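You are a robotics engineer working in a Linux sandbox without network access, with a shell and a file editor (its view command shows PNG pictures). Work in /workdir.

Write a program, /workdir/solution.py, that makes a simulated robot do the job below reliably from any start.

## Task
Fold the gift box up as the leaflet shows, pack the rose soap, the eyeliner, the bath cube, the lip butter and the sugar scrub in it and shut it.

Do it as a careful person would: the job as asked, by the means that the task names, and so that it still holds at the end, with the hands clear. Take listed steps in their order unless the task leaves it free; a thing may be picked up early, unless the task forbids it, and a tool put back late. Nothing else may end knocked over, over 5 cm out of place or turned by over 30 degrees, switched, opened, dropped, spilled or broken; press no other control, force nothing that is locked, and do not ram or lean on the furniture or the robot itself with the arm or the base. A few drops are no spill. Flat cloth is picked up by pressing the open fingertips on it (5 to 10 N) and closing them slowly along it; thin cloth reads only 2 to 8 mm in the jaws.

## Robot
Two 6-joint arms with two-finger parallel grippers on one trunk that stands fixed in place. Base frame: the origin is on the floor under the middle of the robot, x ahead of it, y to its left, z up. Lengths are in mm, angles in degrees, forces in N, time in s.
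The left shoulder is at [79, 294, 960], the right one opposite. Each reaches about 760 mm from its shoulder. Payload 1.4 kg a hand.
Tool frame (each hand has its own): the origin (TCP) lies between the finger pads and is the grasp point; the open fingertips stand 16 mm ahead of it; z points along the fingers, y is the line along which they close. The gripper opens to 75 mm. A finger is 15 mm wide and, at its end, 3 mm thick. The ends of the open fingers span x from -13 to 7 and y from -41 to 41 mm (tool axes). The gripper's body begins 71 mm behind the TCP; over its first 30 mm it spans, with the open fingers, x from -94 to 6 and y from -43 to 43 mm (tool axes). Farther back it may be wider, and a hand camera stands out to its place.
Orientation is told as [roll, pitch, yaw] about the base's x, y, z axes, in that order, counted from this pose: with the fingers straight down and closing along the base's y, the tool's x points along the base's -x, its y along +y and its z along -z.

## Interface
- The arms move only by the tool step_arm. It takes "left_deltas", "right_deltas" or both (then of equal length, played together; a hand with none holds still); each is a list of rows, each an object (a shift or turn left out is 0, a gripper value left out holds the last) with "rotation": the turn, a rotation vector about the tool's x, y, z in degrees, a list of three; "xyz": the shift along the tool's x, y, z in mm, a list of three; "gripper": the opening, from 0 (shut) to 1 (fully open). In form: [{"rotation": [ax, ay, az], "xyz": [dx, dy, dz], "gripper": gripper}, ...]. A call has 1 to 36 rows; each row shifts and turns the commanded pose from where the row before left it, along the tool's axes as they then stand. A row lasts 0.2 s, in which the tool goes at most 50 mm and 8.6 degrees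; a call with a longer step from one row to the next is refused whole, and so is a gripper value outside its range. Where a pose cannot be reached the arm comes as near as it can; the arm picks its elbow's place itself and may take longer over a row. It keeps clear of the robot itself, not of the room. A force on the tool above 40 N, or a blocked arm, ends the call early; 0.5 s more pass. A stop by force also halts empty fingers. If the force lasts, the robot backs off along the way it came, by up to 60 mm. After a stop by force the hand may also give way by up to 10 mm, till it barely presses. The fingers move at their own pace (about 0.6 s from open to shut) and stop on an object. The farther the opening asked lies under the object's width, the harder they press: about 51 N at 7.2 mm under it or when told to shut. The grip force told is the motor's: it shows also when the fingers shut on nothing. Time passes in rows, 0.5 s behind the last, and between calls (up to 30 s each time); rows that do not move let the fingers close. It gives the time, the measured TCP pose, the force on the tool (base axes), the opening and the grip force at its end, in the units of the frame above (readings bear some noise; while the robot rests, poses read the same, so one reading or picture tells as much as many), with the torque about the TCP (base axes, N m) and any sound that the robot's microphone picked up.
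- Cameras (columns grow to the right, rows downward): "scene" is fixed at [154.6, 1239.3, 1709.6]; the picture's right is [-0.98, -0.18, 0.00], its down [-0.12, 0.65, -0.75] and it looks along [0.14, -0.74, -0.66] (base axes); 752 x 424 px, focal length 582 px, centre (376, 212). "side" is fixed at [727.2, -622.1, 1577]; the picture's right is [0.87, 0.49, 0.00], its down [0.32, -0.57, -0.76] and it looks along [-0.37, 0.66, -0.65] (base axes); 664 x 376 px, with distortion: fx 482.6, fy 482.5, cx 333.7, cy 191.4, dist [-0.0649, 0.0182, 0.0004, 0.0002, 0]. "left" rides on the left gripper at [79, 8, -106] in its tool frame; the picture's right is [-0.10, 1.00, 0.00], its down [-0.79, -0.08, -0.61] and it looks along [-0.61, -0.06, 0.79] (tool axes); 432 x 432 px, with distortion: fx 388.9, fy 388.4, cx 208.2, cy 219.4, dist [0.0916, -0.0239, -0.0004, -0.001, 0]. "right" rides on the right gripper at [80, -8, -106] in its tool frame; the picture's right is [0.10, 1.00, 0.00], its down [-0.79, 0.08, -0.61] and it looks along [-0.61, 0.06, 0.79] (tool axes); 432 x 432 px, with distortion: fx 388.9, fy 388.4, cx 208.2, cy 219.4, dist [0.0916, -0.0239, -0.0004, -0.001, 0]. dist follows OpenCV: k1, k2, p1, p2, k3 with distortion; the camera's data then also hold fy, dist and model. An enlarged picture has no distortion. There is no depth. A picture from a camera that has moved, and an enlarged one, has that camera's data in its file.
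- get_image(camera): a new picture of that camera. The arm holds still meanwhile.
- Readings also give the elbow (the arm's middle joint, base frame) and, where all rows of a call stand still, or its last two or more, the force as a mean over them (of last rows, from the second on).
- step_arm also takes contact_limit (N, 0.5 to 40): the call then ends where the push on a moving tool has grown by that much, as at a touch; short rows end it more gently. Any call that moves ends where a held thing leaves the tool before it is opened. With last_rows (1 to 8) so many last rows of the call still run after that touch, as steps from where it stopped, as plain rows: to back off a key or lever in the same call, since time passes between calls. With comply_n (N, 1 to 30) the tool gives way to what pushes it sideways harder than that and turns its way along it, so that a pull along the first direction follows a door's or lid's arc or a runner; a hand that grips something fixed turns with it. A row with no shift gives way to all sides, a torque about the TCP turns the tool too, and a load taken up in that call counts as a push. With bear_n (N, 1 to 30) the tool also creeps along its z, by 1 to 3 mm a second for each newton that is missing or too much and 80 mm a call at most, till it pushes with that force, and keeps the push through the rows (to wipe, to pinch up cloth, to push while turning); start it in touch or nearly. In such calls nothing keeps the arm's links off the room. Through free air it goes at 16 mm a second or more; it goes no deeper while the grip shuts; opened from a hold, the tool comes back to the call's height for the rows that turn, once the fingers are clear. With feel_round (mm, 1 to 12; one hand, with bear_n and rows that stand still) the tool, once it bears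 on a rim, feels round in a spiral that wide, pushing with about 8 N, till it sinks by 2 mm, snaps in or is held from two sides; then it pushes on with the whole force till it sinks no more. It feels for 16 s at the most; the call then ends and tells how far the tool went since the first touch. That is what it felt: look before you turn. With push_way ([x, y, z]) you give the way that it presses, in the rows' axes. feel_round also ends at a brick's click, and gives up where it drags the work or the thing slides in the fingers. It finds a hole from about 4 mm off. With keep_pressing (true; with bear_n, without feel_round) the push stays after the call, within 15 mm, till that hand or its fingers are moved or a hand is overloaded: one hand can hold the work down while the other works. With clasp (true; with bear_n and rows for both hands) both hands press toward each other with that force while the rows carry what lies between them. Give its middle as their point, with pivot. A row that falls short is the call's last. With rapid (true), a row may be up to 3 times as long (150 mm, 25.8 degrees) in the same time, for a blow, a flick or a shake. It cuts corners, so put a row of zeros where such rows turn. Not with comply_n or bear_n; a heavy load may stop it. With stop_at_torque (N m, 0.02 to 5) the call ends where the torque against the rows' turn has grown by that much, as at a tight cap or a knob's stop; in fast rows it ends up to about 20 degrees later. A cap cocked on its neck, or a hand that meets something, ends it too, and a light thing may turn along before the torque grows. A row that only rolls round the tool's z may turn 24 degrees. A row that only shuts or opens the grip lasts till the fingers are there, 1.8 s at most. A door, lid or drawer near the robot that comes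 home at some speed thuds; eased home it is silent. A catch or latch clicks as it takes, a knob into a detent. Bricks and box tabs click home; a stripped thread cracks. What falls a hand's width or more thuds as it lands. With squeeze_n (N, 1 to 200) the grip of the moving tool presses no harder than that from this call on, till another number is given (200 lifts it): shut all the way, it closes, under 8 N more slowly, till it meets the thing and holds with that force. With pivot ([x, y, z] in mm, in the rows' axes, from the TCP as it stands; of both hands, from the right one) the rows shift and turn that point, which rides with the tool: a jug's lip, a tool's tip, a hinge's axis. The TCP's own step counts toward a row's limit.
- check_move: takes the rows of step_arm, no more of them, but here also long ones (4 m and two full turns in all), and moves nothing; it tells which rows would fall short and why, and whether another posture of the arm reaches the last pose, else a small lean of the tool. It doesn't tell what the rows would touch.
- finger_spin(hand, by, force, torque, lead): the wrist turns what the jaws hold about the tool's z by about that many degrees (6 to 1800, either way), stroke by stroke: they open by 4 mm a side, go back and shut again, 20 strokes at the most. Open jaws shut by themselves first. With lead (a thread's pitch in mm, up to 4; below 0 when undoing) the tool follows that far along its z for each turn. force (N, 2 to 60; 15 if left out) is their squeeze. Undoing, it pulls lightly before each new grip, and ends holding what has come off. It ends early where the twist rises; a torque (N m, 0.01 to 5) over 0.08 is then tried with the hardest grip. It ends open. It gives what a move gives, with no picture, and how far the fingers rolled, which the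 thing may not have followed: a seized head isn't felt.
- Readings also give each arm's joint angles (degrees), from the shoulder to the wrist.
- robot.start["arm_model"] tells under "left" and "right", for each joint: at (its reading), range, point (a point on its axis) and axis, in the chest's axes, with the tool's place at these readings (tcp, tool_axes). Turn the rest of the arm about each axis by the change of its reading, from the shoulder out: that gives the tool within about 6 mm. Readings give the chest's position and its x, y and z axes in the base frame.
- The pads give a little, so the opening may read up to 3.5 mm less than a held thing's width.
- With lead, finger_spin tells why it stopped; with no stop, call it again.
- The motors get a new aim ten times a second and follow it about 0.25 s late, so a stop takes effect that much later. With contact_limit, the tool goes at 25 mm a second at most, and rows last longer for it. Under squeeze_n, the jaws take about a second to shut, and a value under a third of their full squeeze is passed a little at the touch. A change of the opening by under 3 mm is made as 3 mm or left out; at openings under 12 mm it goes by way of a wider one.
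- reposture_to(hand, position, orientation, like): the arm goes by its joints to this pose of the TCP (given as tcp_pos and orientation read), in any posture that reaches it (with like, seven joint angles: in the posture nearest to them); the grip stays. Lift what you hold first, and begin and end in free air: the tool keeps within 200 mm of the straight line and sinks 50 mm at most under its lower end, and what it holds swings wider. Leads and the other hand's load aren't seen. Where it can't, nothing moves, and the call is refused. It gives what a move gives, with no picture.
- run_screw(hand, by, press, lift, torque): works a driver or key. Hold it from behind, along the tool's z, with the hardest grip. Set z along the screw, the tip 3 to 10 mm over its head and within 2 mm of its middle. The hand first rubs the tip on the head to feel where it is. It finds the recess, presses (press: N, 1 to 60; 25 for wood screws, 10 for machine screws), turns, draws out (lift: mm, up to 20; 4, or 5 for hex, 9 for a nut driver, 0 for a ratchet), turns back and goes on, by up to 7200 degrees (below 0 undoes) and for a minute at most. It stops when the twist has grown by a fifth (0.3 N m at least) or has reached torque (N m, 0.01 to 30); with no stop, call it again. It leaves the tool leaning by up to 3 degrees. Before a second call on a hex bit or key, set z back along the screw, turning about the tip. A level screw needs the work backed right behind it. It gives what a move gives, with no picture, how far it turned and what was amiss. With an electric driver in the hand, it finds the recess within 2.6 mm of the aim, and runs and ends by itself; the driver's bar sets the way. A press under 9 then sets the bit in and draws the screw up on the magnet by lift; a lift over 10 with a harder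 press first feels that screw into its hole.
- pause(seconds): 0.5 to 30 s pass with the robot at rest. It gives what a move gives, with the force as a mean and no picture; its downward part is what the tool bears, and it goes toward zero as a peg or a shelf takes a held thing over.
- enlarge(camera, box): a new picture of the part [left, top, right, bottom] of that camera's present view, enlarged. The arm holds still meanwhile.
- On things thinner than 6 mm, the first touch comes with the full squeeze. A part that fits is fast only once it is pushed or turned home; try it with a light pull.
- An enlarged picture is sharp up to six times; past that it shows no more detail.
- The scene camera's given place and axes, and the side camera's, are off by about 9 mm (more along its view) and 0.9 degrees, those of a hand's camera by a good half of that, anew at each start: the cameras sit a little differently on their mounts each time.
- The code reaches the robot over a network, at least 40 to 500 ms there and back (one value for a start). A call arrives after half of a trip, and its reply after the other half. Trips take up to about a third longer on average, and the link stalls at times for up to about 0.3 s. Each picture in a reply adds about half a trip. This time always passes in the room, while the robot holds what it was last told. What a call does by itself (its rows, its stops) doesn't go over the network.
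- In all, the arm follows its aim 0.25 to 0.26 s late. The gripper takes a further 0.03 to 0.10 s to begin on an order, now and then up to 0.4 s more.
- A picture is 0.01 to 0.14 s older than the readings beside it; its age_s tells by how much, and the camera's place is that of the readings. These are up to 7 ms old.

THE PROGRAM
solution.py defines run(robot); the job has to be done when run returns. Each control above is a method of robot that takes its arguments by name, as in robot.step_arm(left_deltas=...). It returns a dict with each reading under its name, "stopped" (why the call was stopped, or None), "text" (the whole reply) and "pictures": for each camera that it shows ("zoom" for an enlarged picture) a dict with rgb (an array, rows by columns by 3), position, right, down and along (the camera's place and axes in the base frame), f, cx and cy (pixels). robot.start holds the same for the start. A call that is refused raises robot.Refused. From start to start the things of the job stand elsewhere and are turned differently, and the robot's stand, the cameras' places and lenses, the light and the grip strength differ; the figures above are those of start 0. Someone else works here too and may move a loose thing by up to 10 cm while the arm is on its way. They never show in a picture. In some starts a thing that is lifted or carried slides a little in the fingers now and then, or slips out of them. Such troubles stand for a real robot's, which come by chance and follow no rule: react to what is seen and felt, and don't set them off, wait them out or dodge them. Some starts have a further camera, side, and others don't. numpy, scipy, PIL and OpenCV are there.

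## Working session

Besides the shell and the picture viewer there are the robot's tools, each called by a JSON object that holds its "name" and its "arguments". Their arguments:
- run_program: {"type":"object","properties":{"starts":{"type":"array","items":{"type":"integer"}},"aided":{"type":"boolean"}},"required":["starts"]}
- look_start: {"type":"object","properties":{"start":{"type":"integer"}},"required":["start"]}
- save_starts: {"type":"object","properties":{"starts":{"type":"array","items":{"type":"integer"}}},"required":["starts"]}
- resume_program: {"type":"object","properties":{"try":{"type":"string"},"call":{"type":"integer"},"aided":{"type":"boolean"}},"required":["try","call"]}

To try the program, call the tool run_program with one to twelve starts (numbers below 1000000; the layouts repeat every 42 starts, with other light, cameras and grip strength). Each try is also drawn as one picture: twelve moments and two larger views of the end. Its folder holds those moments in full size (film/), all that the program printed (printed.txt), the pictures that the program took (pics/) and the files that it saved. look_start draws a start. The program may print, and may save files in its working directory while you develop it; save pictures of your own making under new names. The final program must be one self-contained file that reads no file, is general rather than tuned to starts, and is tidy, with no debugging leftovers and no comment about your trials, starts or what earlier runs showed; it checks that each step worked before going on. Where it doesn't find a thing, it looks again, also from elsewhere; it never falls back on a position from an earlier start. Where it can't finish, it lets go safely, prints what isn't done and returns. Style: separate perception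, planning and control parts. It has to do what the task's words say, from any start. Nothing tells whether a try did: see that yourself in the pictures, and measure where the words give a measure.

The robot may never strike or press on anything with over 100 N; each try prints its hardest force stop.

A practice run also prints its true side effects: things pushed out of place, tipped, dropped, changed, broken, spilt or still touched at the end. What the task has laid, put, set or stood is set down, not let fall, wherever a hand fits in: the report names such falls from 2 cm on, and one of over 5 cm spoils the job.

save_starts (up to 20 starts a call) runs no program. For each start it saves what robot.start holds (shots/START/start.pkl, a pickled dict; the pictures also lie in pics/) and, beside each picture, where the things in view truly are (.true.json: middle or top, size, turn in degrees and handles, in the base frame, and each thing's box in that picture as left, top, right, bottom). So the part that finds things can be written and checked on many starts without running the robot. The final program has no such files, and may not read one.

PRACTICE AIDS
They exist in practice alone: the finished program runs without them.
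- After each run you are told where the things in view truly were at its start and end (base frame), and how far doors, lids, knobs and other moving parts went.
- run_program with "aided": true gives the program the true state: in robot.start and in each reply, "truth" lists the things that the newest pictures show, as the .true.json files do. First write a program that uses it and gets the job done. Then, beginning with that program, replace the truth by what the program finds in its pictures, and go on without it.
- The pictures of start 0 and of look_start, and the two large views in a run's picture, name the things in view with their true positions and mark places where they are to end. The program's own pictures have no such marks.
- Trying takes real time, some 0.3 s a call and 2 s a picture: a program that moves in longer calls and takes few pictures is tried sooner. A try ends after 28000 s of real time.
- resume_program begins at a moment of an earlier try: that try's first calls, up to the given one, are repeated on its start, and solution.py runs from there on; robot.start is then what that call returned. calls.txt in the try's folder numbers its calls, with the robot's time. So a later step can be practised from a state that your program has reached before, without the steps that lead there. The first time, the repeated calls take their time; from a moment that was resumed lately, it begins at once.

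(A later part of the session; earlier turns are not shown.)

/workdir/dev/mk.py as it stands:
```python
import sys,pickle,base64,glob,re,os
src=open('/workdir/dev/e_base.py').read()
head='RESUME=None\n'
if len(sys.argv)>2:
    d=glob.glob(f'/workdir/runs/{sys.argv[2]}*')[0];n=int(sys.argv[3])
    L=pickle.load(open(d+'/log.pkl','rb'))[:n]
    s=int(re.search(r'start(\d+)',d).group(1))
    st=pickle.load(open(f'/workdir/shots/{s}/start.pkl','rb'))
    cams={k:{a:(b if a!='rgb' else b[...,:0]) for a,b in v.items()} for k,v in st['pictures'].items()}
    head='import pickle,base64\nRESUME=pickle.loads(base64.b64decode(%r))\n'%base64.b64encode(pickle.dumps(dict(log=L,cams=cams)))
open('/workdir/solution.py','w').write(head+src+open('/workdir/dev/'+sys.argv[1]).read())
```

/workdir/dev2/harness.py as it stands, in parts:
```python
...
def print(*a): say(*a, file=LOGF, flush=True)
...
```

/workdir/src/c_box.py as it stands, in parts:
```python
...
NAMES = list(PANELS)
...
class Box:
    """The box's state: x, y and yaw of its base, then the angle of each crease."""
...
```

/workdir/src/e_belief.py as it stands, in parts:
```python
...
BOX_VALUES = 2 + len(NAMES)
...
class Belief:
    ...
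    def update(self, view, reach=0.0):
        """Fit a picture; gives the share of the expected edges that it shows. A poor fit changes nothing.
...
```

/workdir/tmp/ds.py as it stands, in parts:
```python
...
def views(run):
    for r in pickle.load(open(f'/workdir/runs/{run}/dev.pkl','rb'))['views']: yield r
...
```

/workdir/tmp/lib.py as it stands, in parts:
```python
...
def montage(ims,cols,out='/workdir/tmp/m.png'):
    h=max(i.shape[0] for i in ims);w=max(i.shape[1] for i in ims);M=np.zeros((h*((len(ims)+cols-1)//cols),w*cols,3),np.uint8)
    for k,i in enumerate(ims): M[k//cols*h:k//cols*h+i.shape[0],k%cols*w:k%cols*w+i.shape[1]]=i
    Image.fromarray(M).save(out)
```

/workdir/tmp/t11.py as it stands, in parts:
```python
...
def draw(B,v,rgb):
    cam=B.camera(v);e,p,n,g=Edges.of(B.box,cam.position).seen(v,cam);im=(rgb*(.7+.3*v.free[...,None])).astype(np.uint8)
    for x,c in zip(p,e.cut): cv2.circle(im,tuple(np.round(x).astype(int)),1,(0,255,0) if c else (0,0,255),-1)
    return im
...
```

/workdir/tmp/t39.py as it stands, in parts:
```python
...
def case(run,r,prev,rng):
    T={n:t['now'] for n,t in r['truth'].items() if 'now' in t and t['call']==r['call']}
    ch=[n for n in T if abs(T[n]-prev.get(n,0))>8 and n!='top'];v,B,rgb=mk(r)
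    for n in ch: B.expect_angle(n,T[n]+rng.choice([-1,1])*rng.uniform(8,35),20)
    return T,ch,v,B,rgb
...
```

```bash
cd /workdir; cat src/k_hands.py src/m_job.py; cat dev2/common.py dev2/harness.py dev2/mk.py
```

```text
# ======================================================================================
# Control: arms and cameras
# ======================================================================================

class Trouble(Exception):
    """A step could not be done."""


class Hands:
    """Drives the arms to true poses, and takes pictures."""

    def __init__(self, robot, belief):
        self.robot, self.belief, self.reading = robot, belief, dict(robot.start)
        self.aims = {side: self.posture(side) for side in SIGN}
        self.trims = {side: np.zeros(6) for side in SIGN}
        self.jaws = {side: self.width(side) for side in SIGN}
        self.progress = 0
        self.samples = {name: self._view(name, picture) for name, picture in robot.start["pictures"].items()}

    def posture(self, side):
        return np.delete(np.array(self.reading[side + "_joint angles"], float), 2)

    def width(self, side):
        return self.reading[side + "_width"]

    def strain(self, side):
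        """The torques with which the joints press on something."""
        return (self.aims[side] - self.trims[side] - self.posture(side)) / MOTOR_GIVE

    def pose(self, side):
        return self.belief.model(side).pose(self.posture(side) - GEAR_GIVE * self.strain(side))

    def step(self, side):
        return Step(self.pose(side), self.jaws[side])

    def picture(self, name, box=None):
        reply = self._call("enlarge", camera=name, box=box) if box else self._call("get_image", camera=name)
        return self._view(name, reply["pictures"]["zoom" if box else name])

    def wait(self, seconds):
        for done in range(0, seconds, 30):
            self._call("pause", seconds=min(seconds - done, 30))

    def travel(self, side, path, opening):
        """Go through free air by way of some postures."""
        self.trims[side] = np.zeros(6)
        last = path[-1] + ((path[-2] if len(path) > 1 else self.aims[side]) - path[-1]) * 0.03
        if not self._play({side: [(posture, opening) for posture in path[:-1] + [last, path[-1]]]}):
            raise Trouble(f"the {side} arm was stopped on its way")
        self.anchor(side)

    def anchor(self, side):
        """After a stop the robot may aim elsewhere than it is thought to; a free hand shows where."""
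        for _ in range(2):
            goal = self.aims[side]
            shift, angle = hand_pose(side, goal).gap(hand_pose(side, self.posture(side)))
            if shift > 6 or angle > 2:
                self.aims[side] = self.posture(side)
                self._play({side: [(goal, self.jaws[side])]})

    def follow(self, ways, **options):
        """Take one hand or both through steps, each in a row or more; tells whether they went all the way."""
        return self._play({side: [(self._aim(side, step), step.opening) for step in steps]
                           for side, steps in ways.items()}, **options)

    def insist(self, ways, **options):
        """Like follow, but it goes on where the robot stops because the card has slid in the jaws."""
        idle = {side: [(self.aims[side], self.jaws[side])] for side in SIGN if side not in ways}
        trims = dict(self.trims)
        while not self.follow(ways, **options):
            if "left the tool" not in str(self.reading["stopped"]) or idle and not self._play(idle):
                return False
            self.trims = dict(trims)
            ways = {side: steps[min(self.progress, len(steps) - 1):] for side, steps in ways.items()}
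        return True

    def move(self, side, step, pace=30.0, **options):
        """Go straight to a step, by `pace` mm a row."""
        start = self.step(side)
        shift, angle = start.pose.gap(step.pose)
        return self.follow({side: start.line(step, int(max(shift / pace, angle / 7)) + 1)}, **options)

    def settle(self, side, step, tolerance=1.0):
        """Work off what the joints' friction leaves between a free hand and its goal."""
        model = self.belief.model(side)
        goal = model.posture(step.pose, exact=True)
        for _ in range(4):
            shift, angle = model.pose(self.posture(side)).gap(step.pose)
            if shift < tolerance and angle < 0.6 * tolerance:
                break
            trim = self.trims[side] + goal - self.posture(side)
            self.trims[side] = trim / max(np.abs(trim).max() / 3, 1)
            self.follow({side: [step]})

    def touch(self, side, step):
        """Come down till the hand's contact point lightly touches; tells how much higher than the step it does."""
        above = step.shifted(9 * UP)
        self.move(side, above)
        self.settle(side, above)
        depth = 0.5 + 5 / self.belief.model(side).stiffness(self.posture(side))
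        way = above.line(step.shifted(-depth * UP), 4)
        for _ in range(4):
            self.follow({side: way})
            height = self.pose(side).at(step.contact)[2] - step.pose.at(step.contact)[2]
            if self.reading[side + "_wrist_force"][2] > 4:
                break
            way = [way[-1].shifted(-2 * UP)]
        return height

    def _aim(self, side, step):
        model = self.belief.model(side)
        posture = model.posture(step.pose, exact=True)
        return posture + model.give(posture, step.force, step.contact) + self.trims[side]

    def _play(self, ways, **options):
        rows, ends = {side: [] for side in ways}, []
        aims, jaws = dict(self.aims), dict(self.jaws)
        for goals in zip(*ways.values()):
            goals = dict(zip(ways, goals))
            for count in itertools.count(1):
                parts = {side: self._rows(side, aims[side], goal[0], count) for side, goal in goals.items()}
                if all(np.linalg.norm(row["xyz"]) < 48 and np.linalg.norm(row["rotation"]) < 8.4
                       for part in parts.values() for row in part):
                    break
            for side, (aim, opening) in goals.items():
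                if abs(opening - ways[side][-1][1]) < 3:
                    opening = ways[side][-1][1]
                if abs(opening - jaws[side]) >= 3 or (opening != jaws[side] and opening in (0, JAWS)):
                    parts[side][0]["gripper"], jaws[side] = float(np.clip(opening / JAWS, 0, 1)), opening
                rows[side] += parts[side]
                aims[side] = aim
            ends.append(len(rows[side]))
        for first in range(0, ends[-1], 36):
            reply = self._call("step_arm", **{side + "_deltas": rows[side][first:first + 36] for side in rows}, **options)
            if reply["stopped"] or "out of reach" in reply["text"]:
                for side in SIGN if reply["stopped"] else ways:
                    self.aims[side], self.trims[side] = self.posture(side), np.zeros(6)
                self.jaws.update({side: self.width(side) for side in ways})
                row = re.search(r"in row (\d+)", str(reply["stopped"]))
                self.progress = np.searchsorted(ends, first + int(row[1]) if row else ends[-1])
                return False
        self.aims, self.jaws = aims, jaws
        return True

    @staticmethod
    def _rows(side, start, goal, count):
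        if np.array_equal(start, goal):
            return [{"xyz": [0.0] * 3, "rotation": [0.0] * 3} for _ in range(count)]
        poses = [hand_pose(side, posture).backed(TIP_AHEAD) for posture in np.linspace(start, goal, count + 1)]
        return [{"xyz": ((b.point - a.point) @ a.axes).tolist(), "rotation": turn_vector(a.axes.T @ b.axes).tolist()}
                for a, b in zip(poses, poses[1:])]

    def _call(self, tool, **arguments):
        reply = getattr(self.robot, tool)(**arguments)
        self.reading.update(reply)
        return reply

    def _view(self, name, picture):
        return View(name, picture, {side: self.posture(side) for side in SIGN}, {side: self.width(side) for side in SIGN})


# ======================================================================================
# Control: the job
# ======================================================================================

class Worker:
    """Keeps the picture of the table up to date, and brings the hands to where they work."""

    def __init__(self, robot):
        self.belief = Belief()
        self.hands = Hands(robot, self.belief)
        self.gifts, self.leaflet, self.calibrated = all_gifts(), None, set()

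    @property
    def box(self):
        return self.belief.box

    @property
    def world(self):
        return World(self.box, self.leaflet, [gift for gift in self.gifts if gift.place is not None],
                     {side: self.belief.model(side) for side in SIGN}, {side: self.hands.posture(side) for side in SIGN},
                     dict(self.hands.jaws), {side: 0 if side in self.calibrated else 20 for side in SIGN})

    def travel(self, side, posture, opening):
        path = self.world.route(side, posture, max(opening, self.hands.jaws[side]))
        if path is None:
            raise Trouble(f"the {side} arm finds no free way")
        self.hands.travel(side, path, opening)

    def go(self, side, step):
        self.travel(side, self.belief.model(side).posture(step.pose, exact=True), step.opening)

    def park(self, side):
        self.travel(side, PARKED, self.hands.jaws[side])

    def look(self, name, reach=0.0):
        return self.belief.update(self.hands.picture(name), reach)

    def calibrate(self, side, count=5):
        """Look at the box from the postures that tell most about the arm's errors."""
        for _ in range(count):
            postures = lookouts(self.world, side, self.box.corners())
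            gains = [self.belief.promise(self.hands.samples[side].moved(posture))[0]
                     - 0.02 * np.abs((posture - self.hands.posture(side)) * JOINT_COST).max() for posture in postures]
            self.travel(side, postures[np.argmax(gains)], JAWS)
            self.look(side)
        self.calibrated.add(side)


class Folder(Worker):
    """Folds the box."""

    def stroke(self, stroke, seconds=0):
        """Make a stroke, and stay at its peak for some seconds so that the crease sets."""
        side, hands = stroke.side, self.hands
        stroke = replace(stroke, hinge=stroke.hinge + UP * hands.touch(side, stroke.start))
        if hands.insist({side: stroke.press() + stroke.steps()}, squeeze_n=stroke.squeeze):
            hands.wait(seconds)
            hands.insist({side: stroke.release()}, squeeze_n=200)
        else:
            here = hands.step(side)
            opened = replace(here, opening=JAWS).shifted(UP * (JAWS - here.opening) / 2 * abs(here.pose.axes[2, 1]) + 5 * UP)
            hands.insist({side: here.line(opened, 5) + opened.line(replace(stroke.hover, opening=JAWS), 6)}, squeeze_n=200)

    def hold(self, hold):
        side, step = hold.side, hold.steps[0]
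        self.go(side, hold.hover)
        free = step.pressing(NO_FORCE)
        rise = UP * self.hands.touch(side, free)
        self.hands.follow({side: free.shifted(rise).line(step.shifted(rise), 4)[1:]})

    def drag(self, move):
        side, hands = move.side, self.hands
        self.go(side, move.hover)
        rise = UP * hands.touch(side, move.steps[0].pressing(NO_FORCE))
        steps = [step.shifted(rise) for step in move.steps]
        hands.follow({side: [steps[0].pressing(steps[0].force * UP)] * 2 + steps})
        self.let_go(side)
        self.belief.expect_place(move.boxes[-1].place, 20, 6)

    def let_go(self, side):
        step = self.hands.step(side)
        self.hands.follow({side: [step, step] + step.line(step.shifted(UP * HOVER), 3)})

    def begin(self, move):
        self.go(move.side, move.hover)
        self.hands.settle(move.side, move.hover, 2.0)
        self.hands.move(move.side, move.steps[0])
def setup(job):
    v = job.hands.samples['scene']; job.belief.find_blank(v); job.belief.update(v)
    job.leaflet = find_leaflet(v, job.belief.camera(v))[0]; true_gifts(job)
    job.calibrate('left'); job.park('left'); job.calibrate('right'); job.park('right'); true_gifts(job); mark(job, 'calibrated')
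def fold(job, name, goal, tries=7, secs=8, place=None):
    flap = FLAPS[name]; h = job.hands; fails = 0
    for i in range(tries):
        if flap.angle(job.box) >= goal or fails > 1 or secs == []: break
        if place is not None: bring(job, place)
        st = plan_stroke(job.world, flap)
        if st is None: print('NO PLAN', name); break
        job.go(st.side, st.hover); job.look(st.side)
        st = plan_stroke(job.world, flap) or st
        print(type(st).__name__, name, 'ang %.0f in %.0f top %d lean %d flip %d K %.1f' % (st.angle, st.inside, st.top, st.lean, st.flip, job.world.stiffness(st.side, st.start)), 'to %.0f' % st.peak)
        job.stroke(st, (secs.pop(0) if isinstance(secs, list) else secs) if st.peak > 139 else 0)
        job.belief.expect_place(job.box.place, 8, 3); true_angles(job); job.look(st.side)
        fails += flap.angle(job.box) < st.angle + 3
    mark(job, name)
def mstr(job, m): p = m.steps[0].pose; return '%s at %s z %s x %s' % (m.side[0], job.box.local(p.point).astype(int), np.round(p.axes[:, 2] @ job.box.axes, 1), np.round(p.axes[:, 0] @ job.box.axes, 1))
def ear(job, name, peak=150):
    h = job.hands; box = job.box; s = np.sign(PANELS[name].hinge[0])
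    if 'front' in name: holds = holds_on(box, 'right', [('inner', -55 * s, -175, 10), ('inner', -20 * s, -185, 10)], 22) + holds_on(box, 'left', [('base', -30 * s, 40, 0), ('back', 0, 125, 0), ('lid', 0, 170, 3)], 22)
    else: holds = holds_on(box, 'right', [('front', u, -120, 0) for u in (0, -45, 45)], 22)
    t = time.time(); pair = plan_pair(job.world, holds, [m for side in SIGN for m in ear_pushes(box, side, name, peak)])
    if pair is None: return print('NO PLAN', name)
    hold, move = pair; side = move.side; print('ear', name, '%.1fs' % (time.time() - t), mstr(job, hold), mstr(job, move), int(move.cost))
    if job.world.room(hold.side, hold.key_steps(), hold.work) < 0: job.park(side)
    job.hold(hold); job.begin(move)
    h.follow({side: move.steps}); h.wait(2); show(job, side, 'peak')
    back = [s.pressing(NO_FORCE) for s in move.steps[-2:-7:-1]]
    h.follow({side: back + back[-1].line(back[-1].shifted(UP * 60), 2)})
    job.let_go(hold.side); job.belief.expect_place(job.box.place, 8, 3); true_angles(job); job.look(side); mark(job, name)
def bring(job, place, tol=24):
    for _ in range(1):
        d = job.box.place - place
        if np.hypot(*d[:2]) < tol and abs(d[2]) < tol / 1.5: return
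        f = feasible(job.world, drags(job.box, 'left', np.array(place, float)), 10)
        if not f: return print('NO DRAG')
        m = min(f, key=lambda x: x[0])[1]; print('drag', job.box.place, mstr(job, m))
        if m.room(job.world) < 0: job.park('right')
        job.drag(m); job.look('left'); print('dragged', job.box.place - place); tol = 12
def seat(job, name):
    flap = replace(FLAPS[name], peak=95); st = plan_stroke(job.world, flap)
    if st is None: return print('NO PLAN seat', name)
    job.go(st.side, st.hover); job.look(st.side); st = plan_stroke(job.world, flap) or st
    print('Seat', name, 'ang %.0f in %.0f top %d lean %d' % (st.angle, st.inside, st.top, st.lean))
    job.stroke(st, 2); job.belief.expect_place(job.box.place, 8, 3); true_angles(job); job.look(st.side); mark(job, 'seat ' + name)
def roll(job, shots=False, finish=None):
    h = job.hands; box = job.box
    spots = [('base', u, v, 0.1 * abs(v - 20) + 0.1 * abs(u)) for u in (0, -30, 30) for v in (30, 48)]
    t = time.time(); pair = plan_pair(job.world, holds_on(box, 'left', spots, 26), front_rolls(box, 'right'))
    if pair is None: return print('NO PLAN roll')
    hold, move = pair; print('roll %.1fs' % (time.time() - t), mstr(job, hold), mstr(job, move), move.cost)
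    job.park('right'); job.hold(hold); job.begin(move); show(job, 'right', 'begun'); n = len(move.steps) - len(ROLL) - 2
    for i, (a, b) in enumerate(zip(move.steps, move.steps[1:])):
        if not h.insist({'right': a.line(b, 4)}, squeeze_n=30): break
    h.wait(2); show(job, 'right', 'held'); mark(job, 'pinched')
    if finish: finish(job)
    st = h.step('right'); op = replace(st, opening=60)
    h.insist({'right': [op, op, op] + op.line(op.shifted(UP * 70), 3)}, squeeze_n=200); job.let_go('left')
    job.belief.expect_place(job.box.place, 8, 3); true_angles(job); job.look('right'); mark(job, 'roll')
def zoom(job, name='scene', r=60, v=-70):
    c = job.belief.camera(job.hands.samples[name]).project(job.box.at(0, v, 30)); return [int(c[0] - r * 1.4), int(c[1] - r), int(c[0] + r * 1.4), int(c[1] + r)]
def lift(job):
    h = job.hands; box = job.box
    spots = [('base', u, v, 0.1 * abs(v) + 0.1 * abs(u)) for u in (0, -40, 40) for v in (-45, -20)]
    t = time.time(); pair = plan_pair(job.world, holds_on(box, 'right', spots, 18), lid_lifts(box, 'left'))
    if pair is None: return print('NO PLAN lift')
    hold, move = pair; print('lift %.1fs' % (time.time() - t), mstr(job, hold), mstr(job, move), move.cost)
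    job.go('left', move.hover); job.hold(hold); job.begin(move)
    h.follow({'left': [replace(move.steps[0], opening=0)] * 2}, squeeze_n=15)
    h.insist({'left': move.steps[1:7]}); h.insist({'left': move.steps[7:14]}); h.wait(3); h.insist({'left': move.steps[14:]})
    op = replace(h.step('left'), opening=24); h.insist({'left': [op, op] + op.line(Step(op.pose.backed(50), 24), 4)}, squeeze_n=200)
    job.belief.expect_angle('back', move.boxes[-1]['back'], 5); true_angles(job); job.look('left'); mark(job, 'lifted')
    ms = [m for m in lid_pushes(job.box, 'left', 92) if m.room(job.world) > 0]
    if ms:
        m = min(ms, key=lambda m: m.cost + 0.05 * job.world.effort('left', m.hover)); print('stand', mstr(job, m), m.cost)
        job.begin(m); h.follow({'left': m.steps[:12]}); h.follow({'left': m.steps[12:]}); h.wait(4); h.follow({'left': [s.pressing(NO_FORCE) for s in m.steps[:5:-2]]})
        job.let_go('left'); job.belief.expect_angle('back', 50, 5)
    else: print('NO PLAN stand')
    job.let_go('right'); job.belief.expect_place(job.box.place, 4, 2); true_angles(job); job.look('right'); mark(job, 'stood')
def pack(job, g):
    h = job.hands; true_gifts(job); t = time.time(); plan = plan_carry(job.world, g, beds(job.box, g), FLOOR_Z)
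    if plan is None: return print('NO PLAN', g.name)
    grip, place, steps = plan; side = grip.side; print('pack', g.name, '%.1fs' % (time.time() - t), side, grip.across, grip.lean, place[2] - g.place[2])
    st = grip.around(9); job.go(side, st.shifted(UP * 50)); h.move(side, st.shifted(UP * 22)); h.settle(side, st.shifted(UP * 22)); h.move(side, st, 8)
    h.follow({side: [replace(st, opening=0)] * 2}, squeeze_n=14); show(job, side, 'gripped')
    h.follow({side: steps[:-2]}); print('rise', h.touch(side, steps[-1]))
    op = replace(h.step(side), opening=h.width(side) + 9); h.follow({side: [op, op] + op.line(op.shifted(UP * HOVER), 5)})
    g.place, g.level = place, FLOOR_Z; job.look(side); T = DEV['truth'][g.name]; print('laid', Box.blank(*tplace()).local(np.array(T['centre'])), T['yaw'], T['tilt'])


# ---------------- dev harness ----------------
import pickle, time, traceback, sys
np.set_printoptions(precision=1, suppress=True, linewidth=200)
LOGF = open('log.txt', 'w'); say = print
def print(*a): say(*a, file=LOGF, flush=True)
DEV = dict(calls=0, views=[], marks={}, log=[], truth={})
def tname(n): return n.replace('gift box ','').replace(' wall','').replace('wall ','').replace('lid wing','wing').replace('lid flap','tuck')
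def short(n): return ''.join(w[0] for w in n.split()) if ' ' in n else n[:3]
_call0 = Hands._call
def _call(self, tool, **a):
    r = _call0(self, tool, **a); DEV['calls'] += 1
    for t in r.get('truth') or []: DEV['truth'][tname(t['name'])] = dict(t, call=DEV['calls'])
    DEV['log'].append(dict(call=DEV['calls'], tool=tool, r={k: v for k, v in self.reading.items() if k not in ('pictures', 'arm_model')}))
    if r.get('stopped') or 'out of reach' in r.get('text', ''): print('  STOP', DEV['calls'], str(r['stopped'])[:90], [x[:150] for x in r['text'].split('\n') if 'reach' in x])
    snd = [x for x in r.get('text', '').split('\n') if any(w in x.lower() for w in ('sound', 'click', 'thud', 'heard'))]
    if snd: print('  SOUND', DEV['calls'], snd)
    return r
Hands._call = _call
def tangles(): return {n: t['now'] for n, t in DEV['truth'].items() if 'now' in t}
def tplace():
    g = DEV['truth'].get('gift box'); return np.array([*g['centre'][:2], g['yaw']]) if g else np.zeros(3)
def tstr():
    g = DEV['truth'].get('gift box')
    if not g: return ''
    return '%d,%d,%d%s ' % (*tplace(), ' T%d' % g['tilt'] if g['tilt'] else '') + ' '.join('%s=%.0f%s' % (short(n), a, '' if DEV['truth'][n]['call'] == DEV['calls'] else '?') for n, a in sorted(tangles().items()) if abs(a) > 1.5 and (DEV['truth'][n]['call'] == DEV['calls'] or VERBOSE > 1))
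def show(job, side, tag=''):
    h = job.hands; P = h.pose(side); p = job.box.local(P.point); y = P.axes[:, 1]
    print(' ', tag, '#%d t%.0f' % (DEV['calls'], h.reading['time']), side[0], p, 'tilt%.1f' % np.degrees(np.arcsin(y[2] * np.sign(y @ (P.point - job.box.centre)))), 'F', np.round(h.reading[side + '_wrist_force']).astype(int), 'w%.1f/%.0f g%.0f' % (h.width(side), h.jaws[side], h.reading[side + '_grip_force']), '|', tstr())
VERBOSE = 1
JOB = []
_follow0 = Hands.follow
def _follow(self, ways, **k):
    r = _follow0(self, ways, **k)
    if JOB and VERBOSE > 0 and max(map(len, ways.values())) > 2:
        for side in ways: show(JOB[0], side, sys._getframe(1).f_code.co_name[:6])
    return r
Hands.follow = _follow
_play0 = Hands._play
def _play(self, ways, **k):
    r = _play0(self, ways, **k)
    if not r and 'body' in self.reading['text']:
        for side, w in ways.items():
            d = np.array([beyond_trunk(arm_spheres(side, a, o))[~UPPER_ARM] - RADII[~UPPER_ARM] for a, o in w]); i = d.min(0).argmin()
            print('   trunk', d.min(1), 'sphere', (SPHERE_CENTRE[~UPPER_ARM][i] - ZERO_HAND.point) @ ZERO_HAND.axes, SPHERE_LINK[~UPPER_ARM][i], 'aim', w[-1][0])
    return r
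Hands._play = _play
_view0 = Hands._view
def _view(self, name, picture):
    v = _view0(self, name, picture); v.call = DEV['calls']; v.meta = {k: x for k, x in picture.items() if k != 'rgb'}; v.jpg = cv2.imencode('.png', picture['rgb'])[1]
    return v
Hands._view = _view
_update0 = Belief.update
def _update(self, view, *a, **k):
    rec = dict(call=view.call, name=view.name, meta=view.meta, png=view.jpg, postures=view.postures, openings=view.openings, mean=self.mean.copy(), cov=self.covariance.copy(), args=(a, k), truth=copy.deepcopy(DEV['truth']))
    DEV['views'].append(rec); s = _update0(self, view, *a, **k); rec['after'] = self.mean.copy(); rec['share'] = s
    if VERBOSE > 0:
        T = tangles(); d = ' '.join('%s%+.0f' % (short(n), self.box[n] - T[n]) for n in T if n in INDEX and DEV['truth'][n]['call'] == DEV['calls'] and abs(self.box[n] - T[n]) > 4)
        print('  look #%d %s %.2f' % (view.call, view.name, s), self.box.place - tplace(), d)
    return s
Belief.update = _update
def mark(job, tag):
    h = job.hands
    DEV['marks'][DEV['calls']] = pickle.dumps(dict(tag=tag, mean=job.belief.mean, cov=job.belief.covariance, aims=h.aims, trims=h.trims, jaws=h.jaws, truth=DEV['truth'],
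        reading={k: v for k, v in h.reading.items() if k not in ('pictures', 'arm_model', 'truth')}, start=DEV['start'],
        gifts=[dict(vars(g)) for g in job.gifts], job={k: v for k, v in vars(job).items() if k not in ('belief', 'hands', 'gifts')}))
    print('MARK', tag, DEV['calls'], 't%.0f' % h.reading['time'], tstr())
class _Start:
    def __init__(s, robot, start): s.robot, s.start, s.Refused = robot, start, robot.Refused
    def __getattr__(s, k): return getattr(s.robot, k)
def begin(robot, cls):
    if RESUME is None:
        st = robot.start
        DEV['start'] = {**{k: v for k, v in st.items() if k not in ('pictures', 'arm_model', 'truth')}, 'pictures': {n: {**p, 'rgb': p['rgb'].shape} for n, p in st['pictures'].items()}}
        for t in st.get('truth') or []: DEV['truth'][tname(t['name'])] = dict(t, call=0)
        return cls(robot)
    R = pickle.loads(RESUME[1]); DEV['calls'] = RESUME[0]; DEV['start'] = R['start']; DEV['truth'] = R['truth']
    job = cls(_Start(robot, {**R['start'], 'pictures': {n: {**p, 'rgb': np.zeros(p['rgb'], np.uint8)} for n, p in R['start']['pictures'].items()}}))
    h = job.hands; h.reading.update(R['reading']); h.reading.update(robot.start); h.aims, h.trims, h.jaws = R['aims'], R['trims'], R['jaws']
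    job.belief.mean, job.belief.covariance = R['mean'], R['cov']; vars(job).update(R['job'])
    for g, d in zip(job.gifts, R['gifts']): vars(g).update(d)
    return job
def true_gifts(job):
    for g in job.gifts:
        t = DEV['truth'].get(g.name)
        if t: g.place = np.array([*t['centre'][:2], t['yaw']]) + np.r_[(job.box.place - tplace())[:2], 0]; g.level = t['foot_top_z'][0]
def true_angles(job, spread=2):
    for n, a in tangles().items():
        if n in INDEX and abs(job.box[n] - a) > 1.5 and DEV['truth'][n]['call'] == DEV['calls']: job.belief.expect_angle(n, a, spread)
def dump():
    pickle.dump({k: DEV[k] for k in ('views', 'marks', 'log')}, open('dev.pkl', 'wb'))
def wrap_run(body, cls):
    def run(robot):
        try: JOB.append(begin(robot, cls)); body(JOB[0])
        except Exception: print(traceback.format_exc()); say(traceback.format_exc()[-300:])
        finally: dump()
    return run
def snap(job, name, tag, box=None):
    h = job.hands; r = h._call('enlarge', camera=name, box=box) if box else h._call('get_image', camera=name)
    DEV['snaps'] = DEV.get('snaps', 0) + 1
    cv2.imwrite('s%03d_%s.png' % (DEV['snaps'], tag), r['pictures']['zoom' if box else name]['rgb'][..., ::-1])
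import sys,pickle,glob
src=''.join(open(f).read() for f in sorted(glob.glob('/workdir/src/*.py')))
if len(sys.argv)>1:
    res=None
    if len(sys.argv)>2:
        d=[f'/workdir/runs/{sys.argv[2]}']
        M=pickle.load(open(d[0]+'/dev.pkl','rb'))['marks'];n=int(sys.argv[3]);res=(n,M[n])
    src+=open('/workdir/dev2/harness.py').read()+'RESUME=%r\n'%(res,)+open('/workdir/dev2/common.py').read()+open('/workdir/dev2/'+sys.argv[1]).read()
open('/workdir/solution.py','w').write(src);compile(src,'s','exec')
```

```bash
cd /workdir; for f in x6 x7 x8 x9 x10; do echo "## $f"; cat dev2/$f.py; done; cat tmp/fake.py tmp/wl.py tmp/why.py tmp/ds.py tmp/t39.py tmp/rl.sh
```

```text
## x6
P1 = (408, 110, 8)
def body(job):
    if RESUME is None: setup(job)
    y0 = job.box.place[1]
    fold(job, 'inner', 14, place=P1)
    for name in ('left side', 'right side'): fold(job, name, 82, 7, [5, 5], place=P1)
    for name in ('left back ear', 'right back ear', 'right front ear', 'left front ear'):
        for _ in range(2):
            if job.box[name] < 65: bring(job, P1); ear(job, name)
    if y0 < 133:
        job.park('right')
        for name in ('left side', 'right side'): seat(job, name)
    roll(job)
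run = wrap_run(body, Folder)
## x7
def ridge_presses(box, side, force):
    out = []
    for u, yaw, lean, tilt in itertools.product((74, 64), range(0, 360, 15), (0, 12, -12, 24, -24), (0, 12, -12)):
        ax = hand_axes(heading(yaw), tilt, lean); st = fingertip_at(box.at(u, -80, 59), ax, -UP, force)
        st = Step(Pose(box.at(u, -80, 59) , ax), 0, force * -UP)
        out.append(Move(side, st.pressing(NO_FORCE).shifted(UP * 40), [st], ('front', 'top', 'inner', 'right front ear', 'right side'), 0.4 * abs(lean) + 0.4 * abs(tilt) + 20 * abs(ax[:, 0] @ box.axes[:, 0])))
    return out
def body(job):
    h = job.hands; box = job.box; w = job.world
    shut = replace(w, box=box.bent({'front': 90, 'top': 60, 'inner': 120}))
    rolls = [m for m in front_rolls(box, 'right', (-58, -50, -42), (22,)) if m.room(w.with_arm('left', None, 0)) > 0]
    good = []
    for m in rolls:
        pr = plan_pair(shut, [Move('right', m.steps[-2], [m.steps[-2]], m.work, 0)], ridge_presses(box, 'left', 30))
        if pr: good.append(replace(m, cost=pr[1].cost)); print('cand', mstr(job, m), mstr(job, pr[1]), pr[1].cost)
    spots = [('base', u, v, 0.1 * abs(v - 20) + 0.2 * abs(u + 45)) for u in (0, -25, -45) for v in (30, 48)]
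    hold, move = plan_pair(w, holds_on(box, 'left', spots, 26), good); print('roll', mstr(job, hold), mstr(job, move), move.cost)
    job.park('right'); job.hold(hold); job.begin(move)
    for i, (a, b) in enumerate(zip(move.steps, move.steps[1:])):
        if not h.insist({'right': a.line(b, 4)}, squeeze_n=30): break
    h.wait(1); job.let_go('left'); true_angles(job); job.belief.expect_place(job.box.place, 4, 2); job.look('left'); mark(job, 'pinched')
    ms = [m for m in ridge_presses(job.box, 'left', 30)]; ms = [(m.cost - 2 * min(m.room(job.world), 5), i) for i, m in enumerate(ms)]
    m = ridge_presses(job.box, 'left', 30)[min(ms)[1]]; print('press', mstr(job, m), m.room(job.world))
    job.go('left', m.hover); job.look('left'); free = m.steps[0].pressing(NO_FORCE); rise = UP * h.touch('left', free); free = free.shifted(rise); print('rise', rise)
    h._call('step_arm', right_deltas=[{'gripper': 0.0, 'xyz': [0, 0, 0.01]}] * 3, squeeze_n=10); show(job, 'right', 'relaxed'); mark(job, 'touching')
    for f in (8, 14, 20, 26, 32, 37):
        if not h.follow({'left': [free.pressing(-f * UP)] * 4}): break
    h.wait(3); show(job, 'right', 'held'); mark(job, 'pressed')
    h._call('step_arm', right_deltas=[{'gripper': 0.0, 'xyz': [0, 0, 0.01]}] * 3, squeeze_n=40); show(job, 'right', 'squeezed')
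    job.let_go('left')
    st = h.step('right'); op = replace(st, opening=60)
    h.insist({'right': [op, op, op] + op.line(op.shifted(UP * 70), 3)}, squeeze_n=200)
    job.belief.expect_place(job.box.place, 8, 3); true_angles(job); job.look('right'); mark(job, 'roll')
run = wrap_run(body, Folder)
## x8
def body(job):
    h = job.hands; free = h.step('left'); w = h.width('right')
    def grip(o, **k): h._call('step_arm', right_deltas=[{'gripper': o / 75, 'xyz': [0, 0, 0.001]}] * 3, **k); h.jaws['right'] = o; show(job, 'right', 'grip')
    grip(w - 0.6, squeeze_n=200)
    for f in (8, 14, 20, 26, 32, 36):
        if not h.follow({'left': [free.pressing(-f * UP)] * 4}): break
    h.wait(2); show(job, 'right', 'held')
    if tangles()['top'] < 72:
        grip(13); grip(w - 0.6); grip(0); grip(w - 0.3)
    if tangles()['top'] < 72:
        grip(18); grip(w - 0.6); grip(0); grip(w - 0.3)
    job.let_go('left')
    st = h.step('right'); op = replace(st, opening=40)
    h.insist({'right': [op, op, op] + op.line(op.shifted(UP * 70), 3)}, squeeze_n=200)
    job.belief.expect_place(job.box.place, 8, 3); true_angles(job); job.look('right'); job.park('right'); job.look('left'); mark(job, 'roll')
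run = wrap_run(body, Folder)
## x9
P2 = (385, 30, -4)
def body(job):
    for name in ('left wing', 'right wing'): fold(job, name, 83, 7, [5, 5], place=P2)
    fold(job, 'tuck', 52, 6)
    lift(job); job.park('left')
    for g in job.gifts: pack(job, g)
    mark(job, 'packed')
run = wrap_run(body, Folder)
## x10
def body(job):
    h = job.hands; job.belief.expect_angle('back', 35, 2); box = job.box
    hold, move = plan_pair(job.world, ridge_holds(box, 'right'), lid_pushes(box, 'left', 145)); print('shut', mstr(job, hold), mstr(job, move))
    job.hold(hold); job.begin(move)
    for a, b in ((0, 13), (13, 19), (19, 22), (22, 25)): h.follow({'left': move.steps[a:b]})
    ax = move.steps[-1].pose.axes; u = box.local(move.steps[-1].pose.point)[0]
    h.follow({'left': [lid_push(swung(box, 145), ax, u, s) for s in np.linspace(130, 55, 6)]})
    snap(job, 'scene', 'a', zoom(job, 'scene', 70, 0))
    st = h.step('right'); h.follow({'right': [st, st] + st.line(Step(st.pose.backed(100), 0), 4)})
    h.follow({'left': [lid_push(swung(box, a), ax, u, 55) for a in np.linspace(145, HALF_SHUT, 4)]})
    job.belief.expect_angle('back', 90, 3); job.belief.expect_angle('lid', HALF_SHUT - 90, 3); job.ax, job.u = ax, u; mark(job, 'half')
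    m = min(feasible(job.world, [m for m in tuck_pushes(job.box, 'right') if m.room(job.world) > 0], 10), key=lambda x: x[0])[1]; print('tuck', mstr(job, m))
    job.go('right', m.hover); job.look('right'); job.begin(m)
    h.follow({'right': m.steps[:6]}); h.follow({'right': m.steps[6:10]}); snap(job, 'side', 'b', zoom(job, 'side', 45, -30))
    for a, b in ((10, 14), (14, 17)):
        h.follow({'right': m.steps[a:b], 'left': [lid_push(bx, ax, u, 55) for bx in m.boxes[a:b]]})
    snap(job, 'side', 'c', zoom(job, 'side', 45, -30))
    st = h.step('right'); h.follow({'right': [st, st] + st.line(st.shifted(-40 * box.axes[:, 1] + 50 * UP), 4)}); mark(job, 'tucked')
    h.follow({'left': [lid_push(swung(box, TUCKED + 2), ax, u, s).pressing(-4 * UP) for s in np.linspace(55, 135, 6)]})
    h.follow({'left': [lid_push(swung(box, a), ax, u, 135).pressing(-6 * UP) for a in np.linspace(TUCKED + 2, 180, 6)]}); h.wait(4)
    job.let_go('left'); h.wait(10); snap(job, 'side', 'd', zoom(job, 'side', 45, -30)); mark(job, 'shut')
run = wrap_run(body, Folder)
# dry run with a perfect fake robot (no pictures of use)
import sys,runpy,pickle,numpy as np,os,json,glob
os.chdir('/workdir/tmp')
G=runpy.run_path('/workdir/solution.py');G=G['Hands'].__init__.__globals__
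s=int(sys.argv[1]);st=pickle.load(open(f'/workdir/shots/{s}/start.pkl','rb'))
T={}
for f in glob.glob(f'/workdir/shots/{s}/pics/*.true.json'):
    for t in json.load(open(f))['things']: T[t['name']]=t
st['truth']=list(T.values())
class R:
    Refused=RuntimeError
    def __init__(s):
        s.start=st;s.r={k:v for k,v in st.items() if k not in('pictures','truth')};s.r['stopped']=None;s.r['text']=''
        if G.get('RESUME'): s.r.update(pickle.loads(G['RESUME'][1])['reading']);s.start=dict(s.r)
        s.p={h:G['hand_pose'](h,np.delete(np.array(s.r[h+'_joint angles']),2)).backed(16) for h in('left','right')}
    def step_arm(s,**k):
        for h in s.p:
            rows=k.get(h+'_deltas',[]);assert len(rows)<=36
            for r in rows:
                p=s.p[h];s.p[h]=G['Pose'](p.at(np.array(r['xyz'])),p.axes@G['turn'](r.get('rotation',[0,0,0])))
                if 'gripper' in r: s.r[h+'_width']=75*r['gripper']
                q=G['solve_joints'](h,s.p[h].backed(-16));s.r[h+'_joint angles']=list(np.insert(q,2,0))
                if G['joint_room'](q)<0: print('LIMIT',q)
        s.r['time']+=.2*max(len(k.get(h+'_deltas',[])) for h in s.p)+.7;return dict(s.r)
    def get_image(s,camera): return dict(s.r,pictures={camera:st['pictures'][camera]})
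    def enlarge(s,camera,box): return dict(s.r,pictures={'zoom':st['pictures'][camera]})
    def pause(s,seconds): return dict(s.r)
G['Worker'].look=lambda *a,**k:0.9
_f=G['Folder'].stroke
def _st(job,st,*a):
    _f(job,st,*a)
    for c in st.flap.creases: job.belief.expect_angle(c,(G['rest_angle'](st.peak)+2)/len(st.flap.creases),2)
G['Folder'].stroke=_st;G['true_angles']=lambda *a:0
_b=G['Folder'].begin
def _bg(job,m):
    _b(job,m)
    if len(m.work)==1 and 'ear' in m.work[0]: job.belief.expect_angle(m.work[0],87,2)
G['Folder'].begin=_bg
G['run'](R())
exec(open('/workdir/tmp/t11.py').read().split('if __name__')[0])
import os
if not os.path.exists('/workdir/tmp/layouts.pkl'):
    Ls={}
    for s in range(42):
        st=start(s);B=Belief();v=mkview('scene',st['pictures']['scene'],st);B.find_blank(v);B.update(v);T=truth(s);g=T['gift box']
        lf=find_leaflet(v,B.camera(v))[0];lf[:2]+=np.array(g['centre'][:2])-B.box.place[:2]
        Ls[s]=dict(box=[*g['centre'][:2],g['yaw']],leaflet=lf,gifts={x.name:[*T[x.name]['centre'][:2],T[x.name]['yaw']] for x in all_gifts()})
    pickle.dump(Ls,open('/workdir/tmp/layouts.pkl','wb'))
Ls=pickle.load(open('/workdir/tmp/layouts.pkl','rb'))
def mkworld(s,**k):
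    L=Ls[s];G=all_gifts()
    for g in G: g.place=np.array(L['gifts'][g.name],float)
    return World(Box.blank(*L['box']).bent(k),L['leaflet'],G,{h:ArmModel(h,np.zeros(17)) for h in SIGN},{h:PARKED for h in SIGN},{h:75. for h in SIGN},{h:0 for h in SIGN})
exec(open('/workdir/tmp/t23.py').read().split('if __name__')[0])
def why(w,side,step,work=()):
    m=w.models[side];q=m.posture(step.pose);c=m.spheres(q,step.opening);out={'joint':2*(joint_room(q)-3)}
    d=w.box.distances(c)-RADII
    for i,n in enumerate(NAMES): out[n]=(d[i][~FINGERS] if n in work else d[i]).min()-2
    out['table']=(c[:,2]-TABLE_Z-RADII)[~FINGERS].min()-5;out['leaf']=(beyond_leaflet(c,w.leaflet)-RADII).min()-20;out['trunk']=(beyond_trunk(c)-RADII)[~UPPER_ARM].min()-5
    for g in w.gifts: out[g.name]=(g.distance(c)-RADII).min()-3
    if w.postures[OTHER[side]] is not None: out['arm']=(between_arms(c,w.models[OTHER[side]].spheres(w.postures[OTHER[side]],w.openings[OTHER[side]]))-RADII).min()
    return {k:int(v) for k,v in out.items() if v<2},q
exec(open('/workdir/tmp/why.py').read())
def views(run):
    for r in pickle.load(open(f'/workdir/runs/{run}/dev.pkl','rb'))['views']: yield r
def mk(r):
    rgb=cv2.imdecode(r['png'],1);v=View(r['name'],dict(r['meta'],rgb=rgb),r['postures'],r['openings']);B=Belief();B.mean,B.covariance=r['mean'].copy(),r['cov'].copy();return v,B,rgb
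RUNS=[d.split('/')[-2] for d in sorted(glob.glob('/workdir/runs/0[3-9]*/dev.pkl'))]
exec(open('/workdir/tmp/ds.py').read())
from multiprocessing import Pool
def case(run,r,prev,rng):
    T={n:t['now'] for n,t in r['truth'].items() if 'now' in t and t['call']==r['call']}
    ch=[n for n in T if abs(T[n]-prev.get(n,0))>8 and n!='top'];v,B,rgb=mk(r)
    for n in ch: B.expect_angle(n,T[n]+rng.choice([-1,1])*rng.uniform(8,35),20)
    return T,ch,v,B,rgb
def one(run):
    out=[];prev={};rng=np.random.default_rng(0)
    for i,r in enumerate(views(run)):
        if i==0: prev={n:Box(r['mean'][:16])[n] for n in NAMES[1:]}
        T,ch,v,B,_=case(run,r,prev,rng);prev.update(T)
        if r['call']<20: continue
        t=time.time();sh=B.update(v);t=time.time()-t
        for n in T: out.append((run,r['call'],n,n in ch,T[n],B.box[n]-T[n],B.spread(n),sh,t))
    return out
if __name__=='__main__':
    R=sum(Pool(2).map(one,[r for r in RUNS if r>'034'],1),[]);C=[r for r in R if r[3]]
    print(len(C),'resolved',sum(r[6]<6 for r in C),'err',np.percentile([abs(r[5]) for r in C if r[6]<6],(50,80,95)),'time',np.percentile([r[8] for r in R],(50,95)))
    for r in R:
        if r[6]>6 or abs(r[5])>5: print(r[0][:3]+r[0][9:],r[1],r[2],'*'*r[3],'%.0f %+.0f s%.1f %.2f'%r[4:8],end=' | ')
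#!/bin/bash
# tmp/rl.sh run pattern n
grep -A60 "^$2" /workdir/runs/$1/log.txt | grep -v -E "look #|move #|touch #" | sed -E 's/ \| [0-9]*,[0-9]*,[-0-9]*/|/; s/ +/ /g; s/[lr]be=[0-9]* ?//g; s/insist //; s/ t[0-9]+ / /' | tail -${3:-16} | cut -c1-140
```

```bash
cd /workdir; sed -i 's/\[:16\])\[n\]/[:BOX_VALUES])[n]/' tmp/t39.py; time python3 tmp/t39.py 2>&1 | tail -5 | cut -c1-6000; cat tmp/lib.py; head -c 900 tmp/t11.py; echo; head -c 600 tmp/t23.py
```

```text
143 resolved 81 err [ 0.9  1.5 15.4] time [0.2 0.5]
0344 48 left side * 12 +9 s20.0 1.00 | 0344 192 right front ear * 83 +31 s20.0 0.80 | 0344 205 left front ear * 80 -23 s20.0 0.88 | 0344 253 front * 56 -19 s20.0 0.55 | 0344 253 inner * 30 -9 s20.0 0.55 | 03441 41 left side * 15 +9 s20.0 0.00 | 03441 58 left side * 35 -33 s20.0 0.14 | 03441 67 left side * 78 +12 s0.5 0.86 | 03441 82 right side * 31 +30 s20.0 0.00 | 03441 91 right side * 51 +8 s20.0 0.00 | 03441 143 right front ear * 84 -23 s20.0 0.77 | 03441 199 front * 55 -9 s20.0 0.63 | 03441 199 inner * 33 -26 s20.0 0.63 | 03518 52 left side * 13 +9 s20.0 1.00 | 03518 99 left side * 51 -33 s20.0 0.22 | 03518 108 left side * 71 +16 s4.2 0.71 | 03518 138 right side * 29 +30 s20.0 0.00 | 03518 147 right side * 44 +8 s20.0 0.00 | 03518 159 right side * 82 -9 s20.0 0.00 | 03518 244 left front ear * 80 -19 s20.0 0.84 | 03518 280 front * 56 -9 s20.0 0.58 | 03528 192 left side * 52 -30 s20.0 0.37 | 03528 283 right side * 30 +23 s20.0 0.00 | 03528 388 right side * 83 +8 s20.0 0.00 | 03528 528 left front ear * 80 -23 s20.0 0.84 | 03528 562 front * 56 -19 s20.0 0.54 | 03541 41 left side * 15 +9 s20.0 0.00 | 03541 49 left side * 27 -30 s20.0 0.00 | 03541 68 left side * 68 +22 s0.6 0.80 | 03541 85 left side * 80 +15 s0.5 0.84 | 03541 104 right side * 22 +30 s20.0 0.00 |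 03541 115 right side * 38 +8 s20.0 0.00 | 03541 247 front * 55 -9 s20.0 0.54 | 03618 100 left side * 78 +17 s0.5 0.84 | 03618 129 right side * 26 +23 s20.0 0.00 | 03618 137 right side * 41 +30 s20.0 0.00 | 03618 165 right front ear * -9 -9 s20.0 0.90 | 03618 165 right back ear * -9 +28 s20.0 0.90 | 03618 194 right side * 79 -23 s20.0 0.63 | 03618 194 right back ear * 83 -19 s20.0 0.63 | 03618 209 right front ear * 84 -9 s20.0 0.85 | 03618 220 left front ear * 91 -26 s20.0 0.81 | 03618 275 front * 52 -21 s1.7 0.67 | 03618 275 inner * 68 +35 s20.0 0.67 | 0364 90 left side * 80 +14 s0.5 0.76 | 0364 109 right side * 11 +23 s20.0 0.97 | 0364 173 right side * 76 -23 s20.0 0.85 | 0364 173 right back ear * 85 -19 s20.0 0.85 | 0364 199 left front ear * 91 -26 s20.0 0.89 | 0364 257 front * 52 -18 s20.0 0.18 | 0364 257 inner * 70 +35 s20.0 0.18 | 03641 41 left side * 10 +9 s20.0 0.00 | 03641 75 left side * 81 +14 s0.5 0.84 | 03641 93 right side * 11 +30 s20.0 0.00 | 03641 110 right side * 51 -9 s20.0 0.42 | 03641 119 right front ear  -4 +11 s1.3 0.86 | 03641 193 left front ear * 83 -26 s20.0 0.73 | 03641 252 front * 52 -18 s20.0 0.10 | 03641 252 inner * 70 +35 s20.0 0.10 | 0424 242 inner  71 -7 s2.0 0.08 | 0424 260 left front ear * 87 +15 s20.0 0.40 | 0424 260 front * 52 +9 s20.0 0.40 | 0424 260 inner * 52 -30 s20.0 0.40 | 0424 260 right front ear * 88 -33 s20.0 0.40 | 0444 263 front * 52 +15 s20.0 0.29 | 0444 263 inner * 71 +9 s20.0 0.29 | 0464 292 left wing * 18 +15 s20.0 0.00 | 0464 300 left wing * 30 +9 s20.0 0.00 | 0464 309 left wing * 47 -30 s20.0 0.00 | 0464 385 tuck * 65 +31 s20.0 0.22 | 0464 403 back * 19 -23 s20.0 0.00 | 0464 424 back * 35 -19 s20.0 0.47 | 0464 435 back  35 +15 s5.0 0.42 | 0464 452 back  35 +15 s5.0 0.44 | 0464 463 back  35 +14 s4.7 0.62 | 0464 475 back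  35 +14 s4.7 0.63 | 0474 496 left back ear  90 -6 s0.4 0.63 | 0474 496 right back ear  90 -6 s0.4 0.63 | 
import glob,pickle,sys
for f in sorted(glob.glob('/workdir/src/[a-y]_*.py')): exec(compile(open(f).read(),f,'exec'))
from PIL import Image
np.set_printoptions(precision=1,suppress=True,linewidth=200)
def start(s): return pickle.load(open(f'/workdir/shots/{s}/start.pkl','rb'))
def truth(s):
    import json
    T={}
    for f in glob.glob(f'/workdir/shots/{s}/pics/*.true.json'):
        for t in json.load(open(f))['things']: T[t['name']]=t
    return T
def montage(ims,cols,out='/workdir/tmp/m.png'):
    h=max(i.shape[0] for i in ims);w=max(i.shape[1] for i in ims);M=np.zeros((h*((len(ims)+cols-1)//cols),w*cols,3),np.uint8)
    for k,i in enumerate(ims): M[k//cols*h:k//cols*h+i.shape[0],k%cols*w:k%cols*w+i.shape[1]]=i
    Image.fromarray(M).save(out)
exec(open('/workdir/tmp/lib.py').read())
import time
exec('def truth_box'+open('/workdir/tmp/e_fit0.py').read().split('def truth_box')[1])
def mkview(name,pic,st): return View(name,pic,{h:np.delete(np.array(st[h+'_joint angles']),2) for h in SIGN},{h:st[h+'_width'] for h in SIGN})
def draw(B,v,rgb):
    cam=B.camera(v);e,p,n,g=Edges.of(B.box,cam.position).seen(v,cam);im=(rgb*(.7+.3*v.free[...,None])).astype(np.uint8)
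    for x,c in zip(p,e.cut): cv2.circle(im,tuple(np.round(x).astype(int)),1,(0,255,0) if c else (0,0,255),-1)
    return im
if __name__=='__main__':
  for s in range(46):
    st=start(s);g=truth(s)['gift box'];B=Belief();t=time.time();v=mkview('scene',st['pictures']['scene'],st)
    sc=B.find_blank(v);p0=B.box.place;sh=B.update(v);p1=B.box.place;lf=find_leaflet(v,B.camera(v))
    v=mkview('left',st['pictures']['left'],st);sh2=B.update(v)
    T=[*g['centre'][:2],g['yaw']];pri
exec(open('/workdir/tmp/wl.py').read())
def from_mark(run,n):
    R=pickle.loads(pickle.load(open(f'/workdir/runs/{run}/dev.pkl','rb'))['marks'][n]);G=all_gifts()
    for g,d in zip(G,R['gifts']): vars(g).update(d)
    B=Belief();B.mean,B.covariance=R['mean'],R['cov']
    return R,B,World(B.box,R['job']['leaflet'],G,{h:B.model(h) for h in SIGN},{h:np.delete(np.array(R['reading'][h+'_joint angles']),2) for h in SIGN},R['jaws'],{h:0 for h in SIGN})
if __name__=='__main__' and len(sys.argv)==1:
    R,B,w=from_mark('033_start4',95);print(B.mean[:16]);box=w.box
    hold,move=plan_pair(w,holds_on(bo
real	0m45.781s
user	1m18.650s
sys	0m1.714s
```

```bash
cd /workdir; cat > tmp/t40.py <<'E'
exec(open('/workdir/tmp/t39.py').read().split('if __name__')[0])
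ims=[]
for run,calls in (('036_start4',(90,173,199)),('046_start4',(300,385,424))):
    prev={};rng=np.random.default_rng(0)
    for i,r in enumerate(views(run)):
        if i==0: prev={n:Box(r['mean'][:BOX_VALUES])[n] for n in NAMES[1:]}
        T,ch,v,B,rgb=case(run,r,prev,rng);prev.update(T)
        if r['call'] in calls: B.update(v);ims.append(draw(B,v,rgb))
montage(ims,3)
E
python3 tmp/t40.py; ls runs/047_start4/ runs/047_start4/pics | head -30; python3 -c "
from PIL import Image;import glob
for f in glob.glob('/workdir/runs/047_start4/s0*.png'): print(f,Image.open(f).size)"
```

```text
runs/047_start4/:
calls.txt
dev.pkl
film
film.png
log.txt
pics
printed.txt
s001_a.png
s002_b.png
s003_c.png
s004_d.png
solution.py

runs/047_start4/pics:
534_right.json
534_right.png
551_zoom.json
551_zoom.png
555_right.json
555_right.png
562_zoom.json
562_zoom.png
565_zoom.json
565_zoom.png
572_zoom.json
572_zoom.png
/workdir/runs/047_start4/s003_c.png (664, 377)
/workdir/runs/047_start4/s001_a.png (752, 424)
/workdir/runs/047_start4/s004_d.png (664, 377)
/workdir/runs/047_start4/s002_b.png (664, 377)
```

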